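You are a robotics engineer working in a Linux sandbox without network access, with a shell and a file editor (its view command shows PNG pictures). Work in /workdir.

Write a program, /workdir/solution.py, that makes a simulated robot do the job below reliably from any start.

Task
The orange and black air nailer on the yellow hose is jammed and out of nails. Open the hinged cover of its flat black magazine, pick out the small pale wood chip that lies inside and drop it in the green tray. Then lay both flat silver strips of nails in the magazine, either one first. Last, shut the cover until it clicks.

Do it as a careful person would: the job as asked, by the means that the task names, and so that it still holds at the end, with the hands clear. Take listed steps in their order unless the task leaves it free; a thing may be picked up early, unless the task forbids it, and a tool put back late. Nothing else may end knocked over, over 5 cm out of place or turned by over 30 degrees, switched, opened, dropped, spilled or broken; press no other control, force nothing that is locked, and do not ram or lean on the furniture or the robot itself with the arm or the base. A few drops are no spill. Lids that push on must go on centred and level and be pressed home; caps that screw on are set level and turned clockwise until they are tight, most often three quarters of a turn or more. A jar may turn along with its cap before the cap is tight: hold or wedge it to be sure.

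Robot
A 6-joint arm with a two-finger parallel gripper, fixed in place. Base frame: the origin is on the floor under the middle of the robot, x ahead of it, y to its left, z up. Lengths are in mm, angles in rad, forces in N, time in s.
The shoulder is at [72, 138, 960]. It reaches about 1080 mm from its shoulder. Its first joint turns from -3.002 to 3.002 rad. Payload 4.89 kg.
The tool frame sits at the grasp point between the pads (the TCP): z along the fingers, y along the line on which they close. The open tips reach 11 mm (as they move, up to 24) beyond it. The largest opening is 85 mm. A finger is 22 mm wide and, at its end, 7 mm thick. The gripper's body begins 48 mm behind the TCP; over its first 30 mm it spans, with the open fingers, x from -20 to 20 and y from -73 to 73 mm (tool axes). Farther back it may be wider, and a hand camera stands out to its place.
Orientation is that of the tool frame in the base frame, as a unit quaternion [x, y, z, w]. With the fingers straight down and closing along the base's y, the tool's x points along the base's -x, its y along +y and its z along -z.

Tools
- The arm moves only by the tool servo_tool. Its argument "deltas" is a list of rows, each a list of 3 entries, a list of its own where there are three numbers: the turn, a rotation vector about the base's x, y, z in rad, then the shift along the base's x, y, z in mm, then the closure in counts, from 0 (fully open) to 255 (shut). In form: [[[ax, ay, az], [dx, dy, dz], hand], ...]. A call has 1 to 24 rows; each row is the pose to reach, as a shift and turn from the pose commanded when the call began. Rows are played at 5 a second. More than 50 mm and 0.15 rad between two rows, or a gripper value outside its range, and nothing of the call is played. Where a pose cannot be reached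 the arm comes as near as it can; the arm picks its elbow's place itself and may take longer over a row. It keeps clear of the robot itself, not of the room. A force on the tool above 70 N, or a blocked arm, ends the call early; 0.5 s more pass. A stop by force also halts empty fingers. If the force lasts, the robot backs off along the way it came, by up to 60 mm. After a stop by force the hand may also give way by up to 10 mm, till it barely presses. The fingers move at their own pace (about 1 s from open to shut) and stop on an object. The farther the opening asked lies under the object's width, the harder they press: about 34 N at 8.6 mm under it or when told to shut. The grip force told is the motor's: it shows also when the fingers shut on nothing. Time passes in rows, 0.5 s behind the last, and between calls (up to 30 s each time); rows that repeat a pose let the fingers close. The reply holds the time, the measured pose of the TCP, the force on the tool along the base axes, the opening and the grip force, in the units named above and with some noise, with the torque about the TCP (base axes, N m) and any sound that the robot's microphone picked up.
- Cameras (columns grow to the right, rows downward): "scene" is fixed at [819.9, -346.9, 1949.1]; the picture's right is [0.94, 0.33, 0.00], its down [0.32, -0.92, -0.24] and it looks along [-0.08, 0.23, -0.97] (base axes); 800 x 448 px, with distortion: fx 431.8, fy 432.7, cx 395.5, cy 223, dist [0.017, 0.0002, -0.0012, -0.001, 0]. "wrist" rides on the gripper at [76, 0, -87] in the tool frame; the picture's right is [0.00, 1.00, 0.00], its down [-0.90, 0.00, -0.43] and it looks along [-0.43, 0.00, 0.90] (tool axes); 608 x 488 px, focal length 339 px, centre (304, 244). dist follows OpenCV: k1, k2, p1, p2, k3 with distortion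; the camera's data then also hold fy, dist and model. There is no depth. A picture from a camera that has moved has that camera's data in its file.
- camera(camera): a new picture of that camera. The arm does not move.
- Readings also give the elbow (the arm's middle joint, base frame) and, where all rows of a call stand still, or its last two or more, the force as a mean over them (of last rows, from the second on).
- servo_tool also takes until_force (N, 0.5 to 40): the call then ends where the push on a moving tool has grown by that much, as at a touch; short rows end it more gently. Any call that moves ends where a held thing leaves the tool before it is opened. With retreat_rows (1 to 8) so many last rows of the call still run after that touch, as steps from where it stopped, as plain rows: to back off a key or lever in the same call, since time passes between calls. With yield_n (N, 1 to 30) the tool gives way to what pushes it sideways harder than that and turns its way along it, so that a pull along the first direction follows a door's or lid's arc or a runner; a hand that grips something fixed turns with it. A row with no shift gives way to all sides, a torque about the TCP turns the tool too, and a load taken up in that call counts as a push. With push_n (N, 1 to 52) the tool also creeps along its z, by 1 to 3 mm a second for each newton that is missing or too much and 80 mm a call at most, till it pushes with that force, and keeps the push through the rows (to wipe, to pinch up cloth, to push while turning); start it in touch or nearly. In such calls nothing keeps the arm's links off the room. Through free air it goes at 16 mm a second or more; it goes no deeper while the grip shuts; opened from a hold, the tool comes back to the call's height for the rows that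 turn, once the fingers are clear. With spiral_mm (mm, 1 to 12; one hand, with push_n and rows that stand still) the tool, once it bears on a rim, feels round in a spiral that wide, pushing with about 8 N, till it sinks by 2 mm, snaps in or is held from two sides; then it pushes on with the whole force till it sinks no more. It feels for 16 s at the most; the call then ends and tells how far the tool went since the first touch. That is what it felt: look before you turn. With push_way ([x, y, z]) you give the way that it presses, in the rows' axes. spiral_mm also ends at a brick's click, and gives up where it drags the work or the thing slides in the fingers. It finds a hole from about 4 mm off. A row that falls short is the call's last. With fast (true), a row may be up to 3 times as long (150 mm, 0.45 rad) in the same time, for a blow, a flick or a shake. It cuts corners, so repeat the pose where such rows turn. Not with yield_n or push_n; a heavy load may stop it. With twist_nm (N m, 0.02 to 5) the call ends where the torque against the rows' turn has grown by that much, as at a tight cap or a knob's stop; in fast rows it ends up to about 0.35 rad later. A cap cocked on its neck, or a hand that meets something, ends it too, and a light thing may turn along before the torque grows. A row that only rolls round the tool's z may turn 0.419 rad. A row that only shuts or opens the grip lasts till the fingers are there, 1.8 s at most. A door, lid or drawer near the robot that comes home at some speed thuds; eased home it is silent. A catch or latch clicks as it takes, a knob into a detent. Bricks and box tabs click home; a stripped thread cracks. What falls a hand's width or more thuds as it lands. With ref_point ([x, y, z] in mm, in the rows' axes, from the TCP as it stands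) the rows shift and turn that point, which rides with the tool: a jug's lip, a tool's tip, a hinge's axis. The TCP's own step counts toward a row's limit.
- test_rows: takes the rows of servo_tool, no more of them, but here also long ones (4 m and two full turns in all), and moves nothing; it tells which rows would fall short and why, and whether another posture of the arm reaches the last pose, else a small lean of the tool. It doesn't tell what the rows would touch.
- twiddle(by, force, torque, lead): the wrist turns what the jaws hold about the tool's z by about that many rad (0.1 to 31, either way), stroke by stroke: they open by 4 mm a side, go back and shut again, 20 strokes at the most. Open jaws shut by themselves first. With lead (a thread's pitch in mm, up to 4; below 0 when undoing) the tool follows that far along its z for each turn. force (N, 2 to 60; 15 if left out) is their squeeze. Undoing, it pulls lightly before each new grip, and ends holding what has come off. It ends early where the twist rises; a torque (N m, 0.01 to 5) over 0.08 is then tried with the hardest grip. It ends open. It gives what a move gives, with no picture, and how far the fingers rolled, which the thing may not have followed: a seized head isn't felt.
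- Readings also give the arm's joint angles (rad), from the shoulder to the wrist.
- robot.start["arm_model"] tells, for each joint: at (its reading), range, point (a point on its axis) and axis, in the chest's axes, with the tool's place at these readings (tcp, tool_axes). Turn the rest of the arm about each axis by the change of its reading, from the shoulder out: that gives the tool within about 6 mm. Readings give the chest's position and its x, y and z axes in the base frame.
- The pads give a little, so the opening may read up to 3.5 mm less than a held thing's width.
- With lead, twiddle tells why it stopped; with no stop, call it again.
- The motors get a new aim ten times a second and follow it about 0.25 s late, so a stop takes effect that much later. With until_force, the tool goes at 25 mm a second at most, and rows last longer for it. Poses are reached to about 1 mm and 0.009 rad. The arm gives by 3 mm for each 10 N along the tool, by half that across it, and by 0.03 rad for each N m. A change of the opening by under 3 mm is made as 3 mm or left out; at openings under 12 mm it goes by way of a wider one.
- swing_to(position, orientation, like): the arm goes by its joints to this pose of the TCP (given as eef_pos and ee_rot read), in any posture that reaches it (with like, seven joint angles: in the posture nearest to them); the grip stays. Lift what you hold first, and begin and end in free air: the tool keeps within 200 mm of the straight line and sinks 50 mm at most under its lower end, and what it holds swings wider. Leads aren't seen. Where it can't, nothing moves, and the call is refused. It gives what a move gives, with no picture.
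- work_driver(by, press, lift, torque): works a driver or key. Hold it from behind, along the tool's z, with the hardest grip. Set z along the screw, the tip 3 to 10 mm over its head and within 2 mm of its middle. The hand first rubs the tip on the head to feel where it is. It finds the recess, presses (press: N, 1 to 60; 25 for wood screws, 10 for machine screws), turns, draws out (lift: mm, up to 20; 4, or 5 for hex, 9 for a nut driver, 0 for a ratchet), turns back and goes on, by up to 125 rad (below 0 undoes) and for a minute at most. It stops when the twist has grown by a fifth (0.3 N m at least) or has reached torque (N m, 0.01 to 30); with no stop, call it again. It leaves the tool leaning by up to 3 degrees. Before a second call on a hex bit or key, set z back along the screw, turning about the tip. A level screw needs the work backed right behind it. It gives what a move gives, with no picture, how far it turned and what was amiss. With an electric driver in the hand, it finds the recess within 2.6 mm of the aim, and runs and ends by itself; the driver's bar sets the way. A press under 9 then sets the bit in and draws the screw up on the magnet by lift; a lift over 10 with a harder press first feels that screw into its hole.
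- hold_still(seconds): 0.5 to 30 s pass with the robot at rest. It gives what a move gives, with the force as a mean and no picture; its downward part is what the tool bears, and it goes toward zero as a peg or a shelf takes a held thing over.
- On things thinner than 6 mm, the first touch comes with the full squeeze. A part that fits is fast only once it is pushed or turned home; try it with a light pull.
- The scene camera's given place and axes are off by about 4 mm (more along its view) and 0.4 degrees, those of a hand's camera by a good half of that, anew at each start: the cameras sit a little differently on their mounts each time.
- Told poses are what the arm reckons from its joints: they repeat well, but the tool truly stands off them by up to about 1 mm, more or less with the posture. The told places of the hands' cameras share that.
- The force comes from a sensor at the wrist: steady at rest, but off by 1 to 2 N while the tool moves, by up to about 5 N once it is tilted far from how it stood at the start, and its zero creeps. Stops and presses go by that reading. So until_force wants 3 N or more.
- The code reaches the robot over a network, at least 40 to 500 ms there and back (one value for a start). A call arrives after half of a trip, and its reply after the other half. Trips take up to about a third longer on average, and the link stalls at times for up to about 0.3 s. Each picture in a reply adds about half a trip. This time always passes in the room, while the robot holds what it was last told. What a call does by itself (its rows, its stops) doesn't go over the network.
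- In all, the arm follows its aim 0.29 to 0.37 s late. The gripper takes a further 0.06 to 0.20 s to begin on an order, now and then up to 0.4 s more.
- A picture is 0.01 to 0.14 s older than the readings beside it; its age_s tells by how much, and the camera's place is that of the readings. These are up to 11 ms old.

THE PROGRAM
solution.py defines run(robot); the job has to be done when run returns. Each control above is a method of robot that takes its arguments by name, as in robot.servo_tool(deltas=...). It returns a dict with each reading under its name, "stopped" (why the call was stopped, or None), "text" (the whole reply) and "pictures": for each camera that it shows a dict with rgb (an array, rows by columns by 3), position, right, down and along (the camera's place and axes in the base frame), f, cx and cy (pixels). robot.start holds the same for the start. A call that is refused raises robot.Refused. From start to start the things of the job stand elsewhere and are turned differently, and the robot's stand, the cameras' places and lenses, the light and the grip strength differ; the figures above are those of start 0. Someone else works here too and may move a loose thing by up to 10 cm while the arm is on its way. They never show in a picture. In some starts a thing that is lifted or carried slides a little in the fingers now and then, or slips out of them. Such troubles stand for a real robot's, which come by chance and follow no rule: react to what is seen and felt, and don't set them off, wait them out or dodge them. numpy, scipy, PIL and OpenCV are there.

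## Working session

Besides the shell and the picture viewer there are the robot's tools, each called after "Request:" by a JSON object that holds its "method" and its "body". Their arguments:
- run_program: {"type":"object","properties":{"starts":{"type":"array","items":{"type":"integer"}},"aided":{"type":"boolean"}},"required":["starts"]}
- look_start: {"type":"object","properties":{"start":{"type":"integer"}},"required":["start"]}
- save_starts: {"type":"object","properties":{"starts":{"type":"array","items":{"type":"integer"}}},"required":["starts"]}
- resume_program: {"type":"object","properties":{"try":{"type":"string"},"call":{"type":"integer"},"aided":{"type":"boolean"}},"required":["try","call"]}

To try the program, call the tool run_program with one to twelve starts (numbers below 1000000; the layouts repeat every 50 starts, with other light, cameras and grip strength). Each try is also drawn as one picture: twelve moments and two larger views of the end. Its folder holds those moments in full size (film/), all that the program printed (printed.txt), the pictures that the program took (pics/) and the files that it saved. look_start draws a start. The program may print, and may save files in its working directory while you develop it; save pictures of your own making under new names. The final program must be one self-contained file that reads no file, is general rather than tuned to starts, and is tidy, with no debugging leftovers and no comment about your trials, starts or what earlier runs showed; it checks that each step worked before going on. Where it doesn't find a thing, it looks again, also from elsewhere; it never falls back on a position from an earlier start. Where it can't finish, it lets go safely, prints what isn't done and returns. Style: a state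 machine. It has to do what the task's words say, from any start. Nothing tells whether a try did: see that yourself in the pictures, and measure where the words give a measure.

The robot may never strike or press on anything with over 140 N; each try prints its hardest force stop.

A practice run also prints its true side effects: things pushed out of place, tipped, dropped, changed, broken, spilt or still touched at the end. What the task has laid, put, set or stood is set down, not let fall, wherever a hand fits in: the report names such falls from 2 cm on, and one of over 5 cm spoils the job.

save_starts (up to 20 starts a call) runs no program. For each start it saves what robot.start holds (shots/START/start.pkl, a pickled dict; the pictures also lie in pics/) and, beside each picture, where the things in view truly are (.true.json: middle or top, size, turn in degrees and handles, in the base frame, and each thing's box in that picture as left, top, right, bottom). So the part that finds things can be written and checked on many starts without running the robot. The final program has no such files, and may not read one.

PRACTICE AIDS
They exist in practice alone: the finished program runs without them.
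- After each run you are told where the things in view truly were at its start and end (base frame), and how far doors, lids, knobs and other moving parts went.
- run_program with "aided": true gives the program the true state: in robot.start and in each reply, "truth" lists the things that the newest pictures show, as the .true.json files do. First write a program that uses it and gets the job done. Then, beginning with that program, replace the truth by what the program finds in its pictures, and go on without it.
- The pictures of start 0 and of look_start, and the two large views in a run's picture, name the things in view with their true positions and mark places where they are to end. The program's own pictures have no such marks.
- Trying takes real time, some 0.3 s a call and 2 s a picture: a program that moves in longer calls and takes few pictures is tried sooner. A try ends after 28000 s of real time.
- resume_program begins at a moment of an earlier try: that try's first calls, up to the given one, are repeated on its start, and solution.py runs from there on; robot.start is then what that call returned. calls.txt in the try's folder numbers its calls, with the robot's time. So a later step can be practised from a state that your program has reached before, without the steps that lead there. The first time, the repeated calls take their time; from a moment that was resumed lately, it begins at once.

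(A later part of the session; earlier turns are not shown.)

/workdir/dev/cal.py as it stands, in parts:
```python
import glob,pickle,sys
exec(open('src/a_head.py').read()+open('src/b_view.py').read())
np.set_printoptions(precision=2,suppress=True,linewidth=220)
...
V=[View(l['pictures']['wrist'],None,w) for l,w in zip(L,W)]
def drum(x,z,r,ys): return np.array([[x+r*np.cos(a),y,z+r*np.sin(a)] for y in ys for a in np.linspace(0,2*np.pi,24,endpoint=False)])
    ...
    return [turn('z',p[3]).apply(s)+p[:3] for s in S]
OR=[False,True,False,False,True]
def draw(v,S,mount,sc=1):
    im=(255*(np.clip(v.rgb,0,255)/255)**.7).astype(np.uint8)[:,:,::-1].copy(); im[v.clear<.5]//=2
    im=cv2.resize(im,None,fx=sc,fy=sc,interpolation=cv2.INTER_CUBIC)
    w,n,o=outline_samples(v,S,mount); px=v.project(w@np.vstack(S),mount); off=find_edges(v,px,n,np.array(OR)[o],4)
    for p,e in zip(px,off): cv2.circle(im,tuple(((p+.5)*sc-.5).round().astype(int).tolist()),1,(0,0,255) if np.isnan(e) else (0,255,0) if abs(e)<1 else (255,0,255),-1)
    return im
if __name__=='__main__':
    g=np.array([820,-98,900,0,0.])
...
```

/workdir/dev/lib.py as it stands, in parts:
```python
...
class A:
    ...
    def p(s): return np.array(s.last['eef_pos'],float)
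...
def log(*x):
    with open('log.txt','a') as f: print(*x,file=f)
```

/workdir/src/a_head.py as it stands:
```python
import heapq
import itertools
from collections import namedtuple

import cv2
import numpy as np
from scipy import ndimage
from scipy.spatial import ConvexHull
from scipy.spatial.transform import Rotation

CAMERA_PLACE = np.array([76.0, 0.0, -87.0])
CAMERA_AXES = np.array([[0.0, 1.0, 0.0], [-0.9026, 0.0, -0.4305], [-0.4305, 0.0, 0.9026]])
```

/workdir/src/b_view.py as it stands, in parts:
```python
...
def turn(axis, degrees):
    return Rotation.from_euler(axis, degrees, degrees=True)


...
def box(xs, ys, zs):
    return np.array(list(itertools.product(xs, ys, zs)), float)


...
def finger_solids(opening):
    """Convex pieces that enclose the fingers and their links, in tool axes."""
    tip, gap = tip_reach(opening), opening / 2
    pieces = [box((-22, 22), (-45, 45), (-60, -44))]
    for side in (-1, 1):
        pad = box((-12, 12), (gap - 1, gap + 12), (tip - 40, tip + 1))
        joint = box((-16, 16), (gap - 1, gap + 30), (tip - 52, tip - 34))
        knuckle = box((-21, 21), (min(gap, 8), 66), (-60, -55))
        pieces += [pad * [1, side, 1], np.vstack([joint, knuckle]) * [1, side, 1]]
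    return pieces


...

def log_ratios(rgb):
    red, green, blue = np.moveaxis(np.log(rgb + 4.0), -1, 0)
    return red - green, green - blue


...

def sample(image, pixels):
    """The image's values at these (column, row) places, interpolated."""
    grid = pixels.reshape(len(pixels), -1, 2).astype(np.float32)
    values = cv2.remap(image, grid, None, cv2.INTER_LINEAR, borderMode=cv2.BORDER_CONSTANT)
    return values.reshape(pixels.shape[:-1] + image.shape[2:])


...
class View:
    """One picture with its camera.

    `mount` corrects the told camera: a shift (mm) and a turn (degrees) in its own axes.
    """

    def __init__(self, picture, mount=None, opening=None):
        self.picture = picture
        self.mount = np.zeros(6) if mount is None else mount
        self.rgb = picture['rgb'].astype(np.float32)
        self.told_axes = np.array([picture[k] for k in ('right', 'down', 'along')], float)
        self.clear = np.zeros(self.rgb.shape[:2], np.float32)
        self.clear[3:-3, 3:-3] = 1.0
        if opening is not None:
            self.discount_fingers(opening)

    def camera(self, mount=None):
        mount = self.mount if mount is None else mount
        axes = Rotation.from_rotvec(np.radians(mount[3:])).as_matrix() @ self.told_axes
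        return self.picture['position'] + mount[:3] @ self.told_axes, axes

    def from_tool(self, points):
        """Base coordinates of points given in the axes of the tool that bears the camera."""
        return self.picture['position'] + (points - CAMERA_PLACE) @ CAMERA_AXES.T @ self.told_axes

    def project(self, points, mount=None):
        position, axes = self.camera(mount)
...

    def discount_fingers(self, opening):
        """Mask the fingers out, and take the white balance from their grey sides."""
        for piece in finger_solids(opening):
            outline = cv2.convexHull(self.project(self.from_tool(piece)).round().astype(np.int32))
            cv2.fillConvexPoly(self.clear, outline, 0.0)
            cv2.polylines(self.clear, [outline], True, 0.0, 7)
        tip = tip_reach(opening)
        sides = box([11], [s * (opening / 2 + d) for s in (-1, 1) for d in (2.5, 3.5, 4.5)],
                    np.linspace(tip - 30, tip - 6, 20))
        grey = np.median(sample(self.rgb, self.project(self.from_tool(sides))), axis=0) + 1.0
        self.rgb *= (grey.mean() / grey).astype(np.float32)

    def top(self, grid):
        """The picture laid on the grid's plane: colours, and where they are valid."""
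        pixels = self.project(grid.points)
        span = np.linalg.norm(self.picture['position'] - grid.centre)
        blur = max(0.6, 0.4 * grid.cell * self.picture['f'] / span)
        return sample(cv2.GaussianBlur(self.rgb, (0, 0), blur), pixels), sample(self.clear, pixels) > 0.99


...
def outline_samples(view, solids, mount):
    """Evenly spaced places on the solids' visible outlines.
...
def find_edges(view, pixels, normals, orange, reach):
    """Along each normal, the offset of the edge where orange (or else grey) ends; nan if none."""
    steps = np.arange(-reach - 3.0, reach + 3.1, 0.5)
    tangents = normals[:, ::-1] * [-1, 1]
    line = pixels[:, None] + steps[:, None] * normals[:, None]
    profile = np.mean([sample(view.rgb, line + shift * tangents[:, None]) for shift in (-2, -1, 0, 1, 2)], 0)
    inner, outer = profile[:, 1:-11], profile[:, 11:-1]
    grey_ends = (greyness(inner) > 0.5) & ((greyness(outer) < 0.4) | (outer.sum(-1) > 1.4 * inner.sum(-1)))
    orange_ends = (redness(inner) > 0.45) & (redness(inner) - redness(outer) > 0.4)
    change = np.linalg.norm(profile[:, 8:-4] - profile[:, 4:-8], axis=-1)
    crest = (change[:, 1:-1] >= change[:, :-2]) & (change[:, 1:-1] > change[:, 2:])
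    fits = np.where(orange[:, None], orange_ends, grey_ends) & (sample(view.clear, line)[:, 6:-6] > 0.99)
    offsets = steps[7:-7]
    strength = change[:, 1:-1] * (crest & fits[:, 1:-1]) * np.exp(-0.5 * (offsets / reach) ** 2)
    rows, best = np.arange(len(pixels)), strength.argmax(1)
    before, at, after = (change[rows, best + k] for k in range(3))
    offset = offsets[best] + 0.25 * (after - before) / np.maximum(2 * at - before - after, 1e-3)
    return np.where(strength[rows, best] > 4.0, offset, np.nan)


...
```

View /workdir/v/a.png

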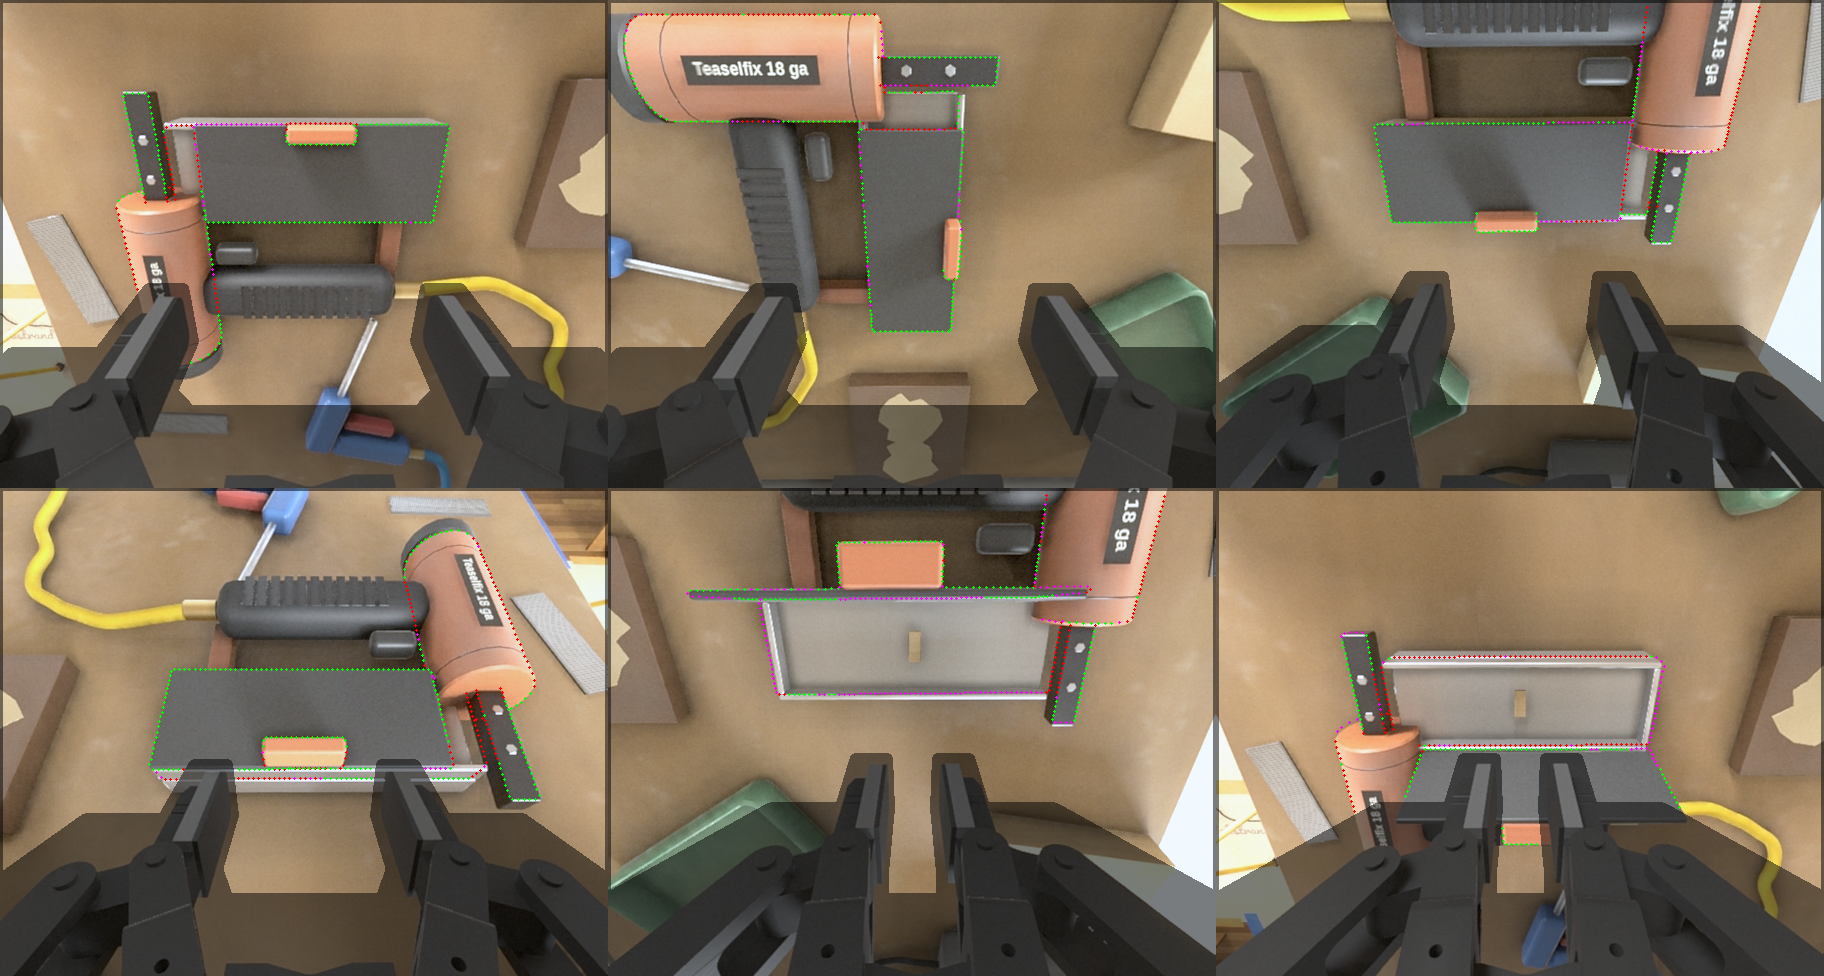

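```bash
cd /workdir; python - <<'EOF'
import re
s=open('src/b_view.py').read()
a=s.index('def log_ratios'); b=s.index('def sample(')
s=s[:a]+'''def warmth(rgb):
    """About 0 for black, grey and silver, about 1 for brown, tan and orange."""
    return np.log((rgb[..., 0] + 4.0) / (rgb[..., 2] + 4.0)) / 0.6


def redness(rgb):
    """About 1 for orange, 0 for grey, brown and tan, below -1 for green."""
    return np.log(rgb + 4.0) @ np.array([1.0, -1.55, 0.55], np.float32) / 0.25


def lightness(rgb):
    return np.log(rgb.mean(-1) + 4.0)


'''+s[b:]
a=s.index('    `mount` corrects'); b=s.index('    def camera(')
s=s[:a]+'''    `mount` corrects the told camera: a shift (mm) and a turn (degrees) in its own axes.
    `gains` is the white balance. With `opening`, the fingers are masked out.
    """

    def __init__(self, picture, mount=np.zeros(6), gains=1.0, opening=None):
        self.picture, self.mount = picture, mount
        self.rgb = (picture['rgb'] * gains).astype(np.float32)
        self.told_axes = np.array([picture[k] for k in ('right', 'down', 'along')], float)
        self.clear = np.zeros(self.rgb.shape[:2], np.float32)
        self.clear[3:-3, 3:-3] = 1.0
        for piece in finger_solids(opening) if opening is not None else []:
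            outline = cv2.convexHull(self.project(self.from_tool(piece), np.zeros(6)).round().astype(np.int32))
            cv2.fillConvexPoly(self.clear, outline, 0.0)
            cv2.polylines(self.clear, [outline], True, 0.0, 15)

'''+s[b:]
a=s.index('    def discount_fingers'); b=s.index('    def top(')
s=s[:a]+s[b:]
a=s.index('    grey_ends ='); b=s.index('    change = np')
s=s[:a]+'''    warmer, lighter = warmth(outer) - warmth(inner), lightness(outer) - lightness(inner)
    grey_ends = (warmth(inner) < 0.75) & ((warmer > 0.3) | ((lighter > 0.3) & (warmer > -0.25)))
    orange_ends = redness(inner) - redness(outer) > 0.3
'''+s[b:]
s=s.replace('''    pieces = [box((-22, 22), (-45, 45), (-60, -44))]
    for side in (-1, 1):
        pad = box((-12, 12), (gap - 1, gap + 12), (tip - 40, tip + 1))
        joint = box((-16, 16), (gap - 1, gap + 30), (tip - 52, tip - 34))
        knuckle = box((-21, 21), (min(gap, 8), 66), (-60, -55))''','''    pieces = [box((-14, 14), (-40, 40), (-60, -47))]
    for side in (-1, 1):
        pad = box((-11, 11), (gap, gap + 12), (tip - 40, tip))
        joint = box((-13, 13), (gap, gap + 28), (tip - 50, tip - 34))
        knuckle = box((-14, 14), (min(gap, 10), 66), (-60, -55))''')
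open('src/b_view.py','w').write(s)
s=open('dev/cal.py').read()
s=s.replace("None,w)","np.zeros(6),1.0,w)")
a=s.index('d0=');b=s.index('def draw')
s=s[:a]+'''d0=np.array([-68,90,-32,32,15.5,18.5, -10,30,23,33,34, -107,-92,50,0,18, -88,88,31,-2,15, -99,9,29,-19,-147, -80,80,30,-20],float)
def solids(p,d):
    H=np.array([0,-32,18.]);sw=lambda v:H+turn('x',p[4]).apply(v-H)
    S=[sw(box(d[0:2],d[2:4],d[4:6])),sw(box(d[6:8],d[8:10],(d[5]-.5,d[10]))),box(d[11:13],(-22,d[13]),d[14:16]),box(d[16:18],(-d[18],d[18]),d[19:21]),drum(d[21],d[22],d[23],d[24:26]),box(d[26:28],(-d[28],d[28]),(d[29],0))]
    return [turn('z',p[3]).apply(s)+p[:3] for s in S]
OR=[False,True,False,False,True,False]
'''+s[b:]
a=s.index("if __name__")
s=s[:a]+'''def bundle(groups,d,sd,reaches=(6,4,3,3)):
    """groups: list of (views, pose guess, pose spread, mount id)"""
    nm=max(g[3] for g in groups)+1; nd=len(d)
    x0=np.concatenate([d]+[g[1] for g in groups]+[np.zeros(6)]*nm); sp=np.concatenate([sd]+[g[2] for g in groups]+[[2,2,2,.3,.3,.3]]*nm); x=x0.copy()
    P=lambda x,i:x[nd+5*i:nd+5*i+5]; Mo=lambda x,k:x[nd+5*len(groups)+6*k:][:6]
    for reach in reaches:
        obs=[]
        for i,(vs,_,_,k) in enumerate(groups):
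            S=solids(P(x,i),x[:nd])
            for v in vs:
                w,n,o=outline_samples(v,S,Mo(x,k)); px=v.project(w@np.vstack(S),Mo(x,k)); e=find_edges(v,px,n,np.array(OR)[o],reach); ok=np.isfinite(e)
                obs.append((i,k,v,w[ok],n[ok],((px*n).sum(1)+e)[ok]))
        def r(x):
            Vx=[np.vstack(solids(P(x,i),x[:nd])) for i in range(len(groups))]
            return np.concatenate([(v.project(w@Vx[i],Mo(x,k))*n).sum(1)-g for i,k,v,w,n,g in obs])
        fr=sp>0
        for _ in range(3):
            m=r(x); J=np.array([(r(x+.01*u)-m)/.01 for u in np.eye(len(x))[fr]]); Wt=J/(1+(m/(reach/4))**2); pr=sp[fr]**-2.
            x[fr]-=np.linalg.solve(Wt@J.T+np.diag(pr),Wt@m+pr*(x-x0)[fr])
        print('reach',reach,len(m),np.median(abs(m)),np.mean(abs(m)<1.5))
    return x[:nd],[P(x,i) for i in range(len(groups))],[Mo(x,k) for k in range(nm)]
if __name__=='__main__':
    g=np.array([820,-98,900,0,0.])
    groups=[(V[:5],g,[.01,.01,.01,.01,0],0),(V[5:7],g+[0,1,0,0,50.4],[.5,.5,0,.5,.1],0),(V[7:11],g+[0,1,0,0,95],[.5,.5,0,.5,.05],0)]
    q,ps,ms=bundle(groups,d0,[2]*len(d0)); print(q,ps,ms,sep='\\n'); m=ms[0]
    ims=[draw(V[i],solids(ps[j],q),m) for i,j in ((1,0),(2,0),(4,0),(7,2),(8,2),(9,2))]
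    cv2.imwrite('v/a.png',cv2.resize(np.vstack([np.hstack(ims[:3]),np.hstack(ims[3:])]),None,fx=.9,fy=.9,interpolation=cv2.INTER_AREA))
'''
open('dev/cal.py','w').write(s)
EOF
time python dev/cal.py
```

```text
reach 6 2656 0.7922314333079754 0.7247740963855421
reach 4 2577 0.5875693451300492 0.7931703531237874
reach 3 2566 0.49933757410797597 0.8484021823850351
reach 3 2566 0.496303363812963 0.8534684333593141
[ -67.33   88.99  -31.35   31.83   15.67   19.44  -10.     29.75   23.85   32.39   36.14 -106.87  -92.21   48.37    3.52   17.95  -88.5    88.78   31.12   -2.33   15.09  -99.85    9.54   28.25  -18.86 -145.96  -79.55
   81.74   28.74  -30.46]
[array([820.  , -97.99, 899.99,  -0.  ,   0.  ]), array([819.87, -96.78, 900.  ,   0.35,  50.37]), array([819.83, -96.43, 900.  ,   0.34,  95.12])]
[array([-0.54,  0.21,  0.88,  0.2 , -0.14, -0.  ])]
real	0m2.028s
user	0m2.252s
sys	0m0.130s
```

View /workdir/v/a.png

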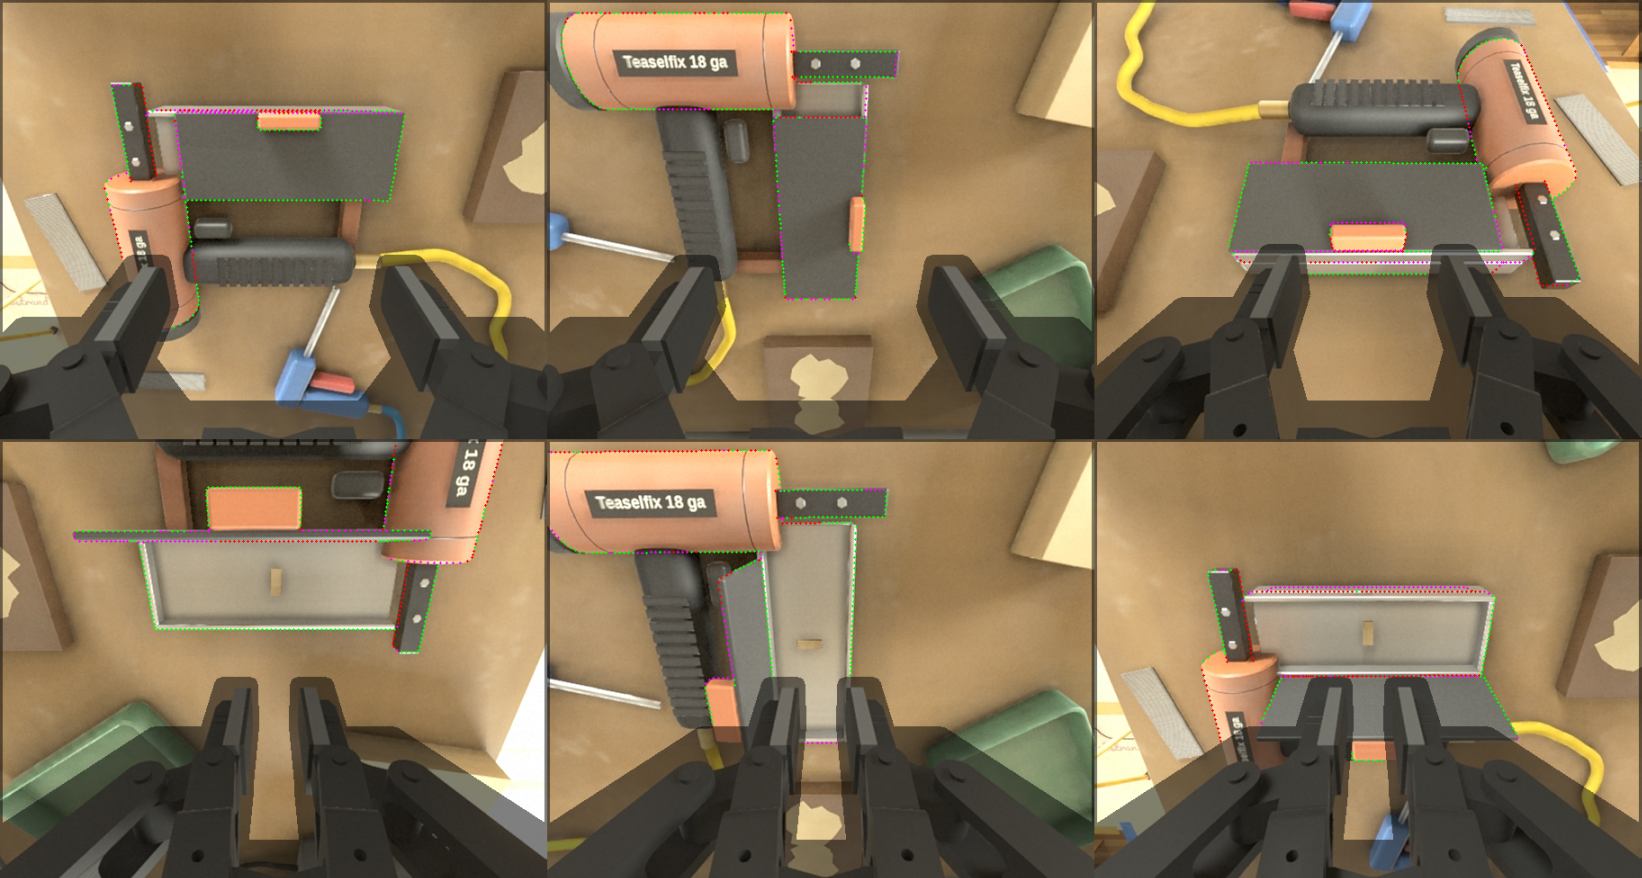

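```bash
cd /workdir; python - <<'EOF'
s=open('dev/cal.py').read()
s=s.replace("box(d[16:18],(-d[18],d[18]),d[19:21]),drum(d[21],d[22],d[23],d[24:26]),box(d[26:28],(-d[28],d[28]),(d[29],0))]","np.vstack([box(d[16:18],(-d[18],d[18]),d[19:21]),box(d[26:28],(-d[28],d[28]),(d[29],))]),drum(d[21],d[22],d[23],d[24:26])]")
s=s.replace("OR=[False,True,False,False,True,False]","OR=[False,True,False,False,True]")
s=s.replace("d0=np.array([-68,90,-32,32,15.5,18.5, -10,30,23,33,34, -107,-92,50,0,18, -88,88,31,-2,15, -99,9,29,-19,-147, -80,80,30,-20]","d0=np.array([-67.5,89,-32,32,16,20, -10,30,23,32,37, -107,-92,49,-4,18, -88,88,31,0,16, -99,9,29,-19,-147, -82,82,31,-20]")
a=s.index("    groups=[")
s=s[:a]+'''    groups=[([V[i]],g+[0,(i>4)*1.2,0,0,(0,0,0,0,0,50.4,50.4,95,95,95,95)[i]],[.4,.4,.3,.2,0],0) for i in range(11)]
    q,ps,ms=bundle(groups,d0,[2]*len(d0),(8,6,4,3,3)); print(q,np.array(ps)-g,ms,sep='\\n'); m=ms[0]
    ims=[draw(V[i],solids(ps[i],q),m,2)[a:a+520,b:b+760] for i,a,b in ((1,140,180),(4,100,280),(7,60,140),(9,230,190))]
    cv2.imwrite('v/a.png',np.vstack([np.hstack(ims[:2]),np.hstack(ims[2:])]))
'''
open('dev/cal.py','w').write(s)
EOF
time python dev/cal.py
```

```text
reach 8 2655 0.6122162956758785 0.7762711864406779
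reach 6 2692 0.48148160646097704 0.799777117384844
reach 4 2655 0.3959761548104268 0.8308851224105461
reach 3 2564 0.340877573655078 0.828393135725429
reach 3 2540 0.33508898808055676 0.8641732283464567
[ -67.19   88.61  -32.6    30.6    16.38   19.66  -10.35   29.31   22.54   31.75   36.2  -106.03  -91.56   47.58    0.21   19.24  -87.7    88.88   31.38   -1.26   13.86  -99.25   10.01   28.06  -19.44 -145.53  -85.45
   84.46   30.82  -19.47]
[[-0.58  0.19 -0.25 -0.05  0.  ]
 [ 0.02  1.46 -0.27 -0.05  0.  ]
 [-0.14  0.57 -0.26 -0.06  0.  ]
 [ 0.25  1.57 -0.2  -0.4   0.  ]
 [ 0.2   1.66 -0.63  0.1   0.  ]
 [ 0.36  2.15  0.31  0.09 50.4 ]
 [ 0.32  2.03  0.04  0.15 50.4 ]
 [ 0.11  1.4   0.36  0.22 95.  ]
 [-0.59  1.57  0.27  0.1  95.  ]
 [-0.1   2.4  -0.06  0.14 95.  ]
 [ 0.18  2.17 -0.71  0.13 95.  ]]
[array([-0.4 , -0.8 ,  1.57,  0.47, -0.06, -0.19])]
real	0m5.992s
user	0m6.039s
sys	0m0.166s
```

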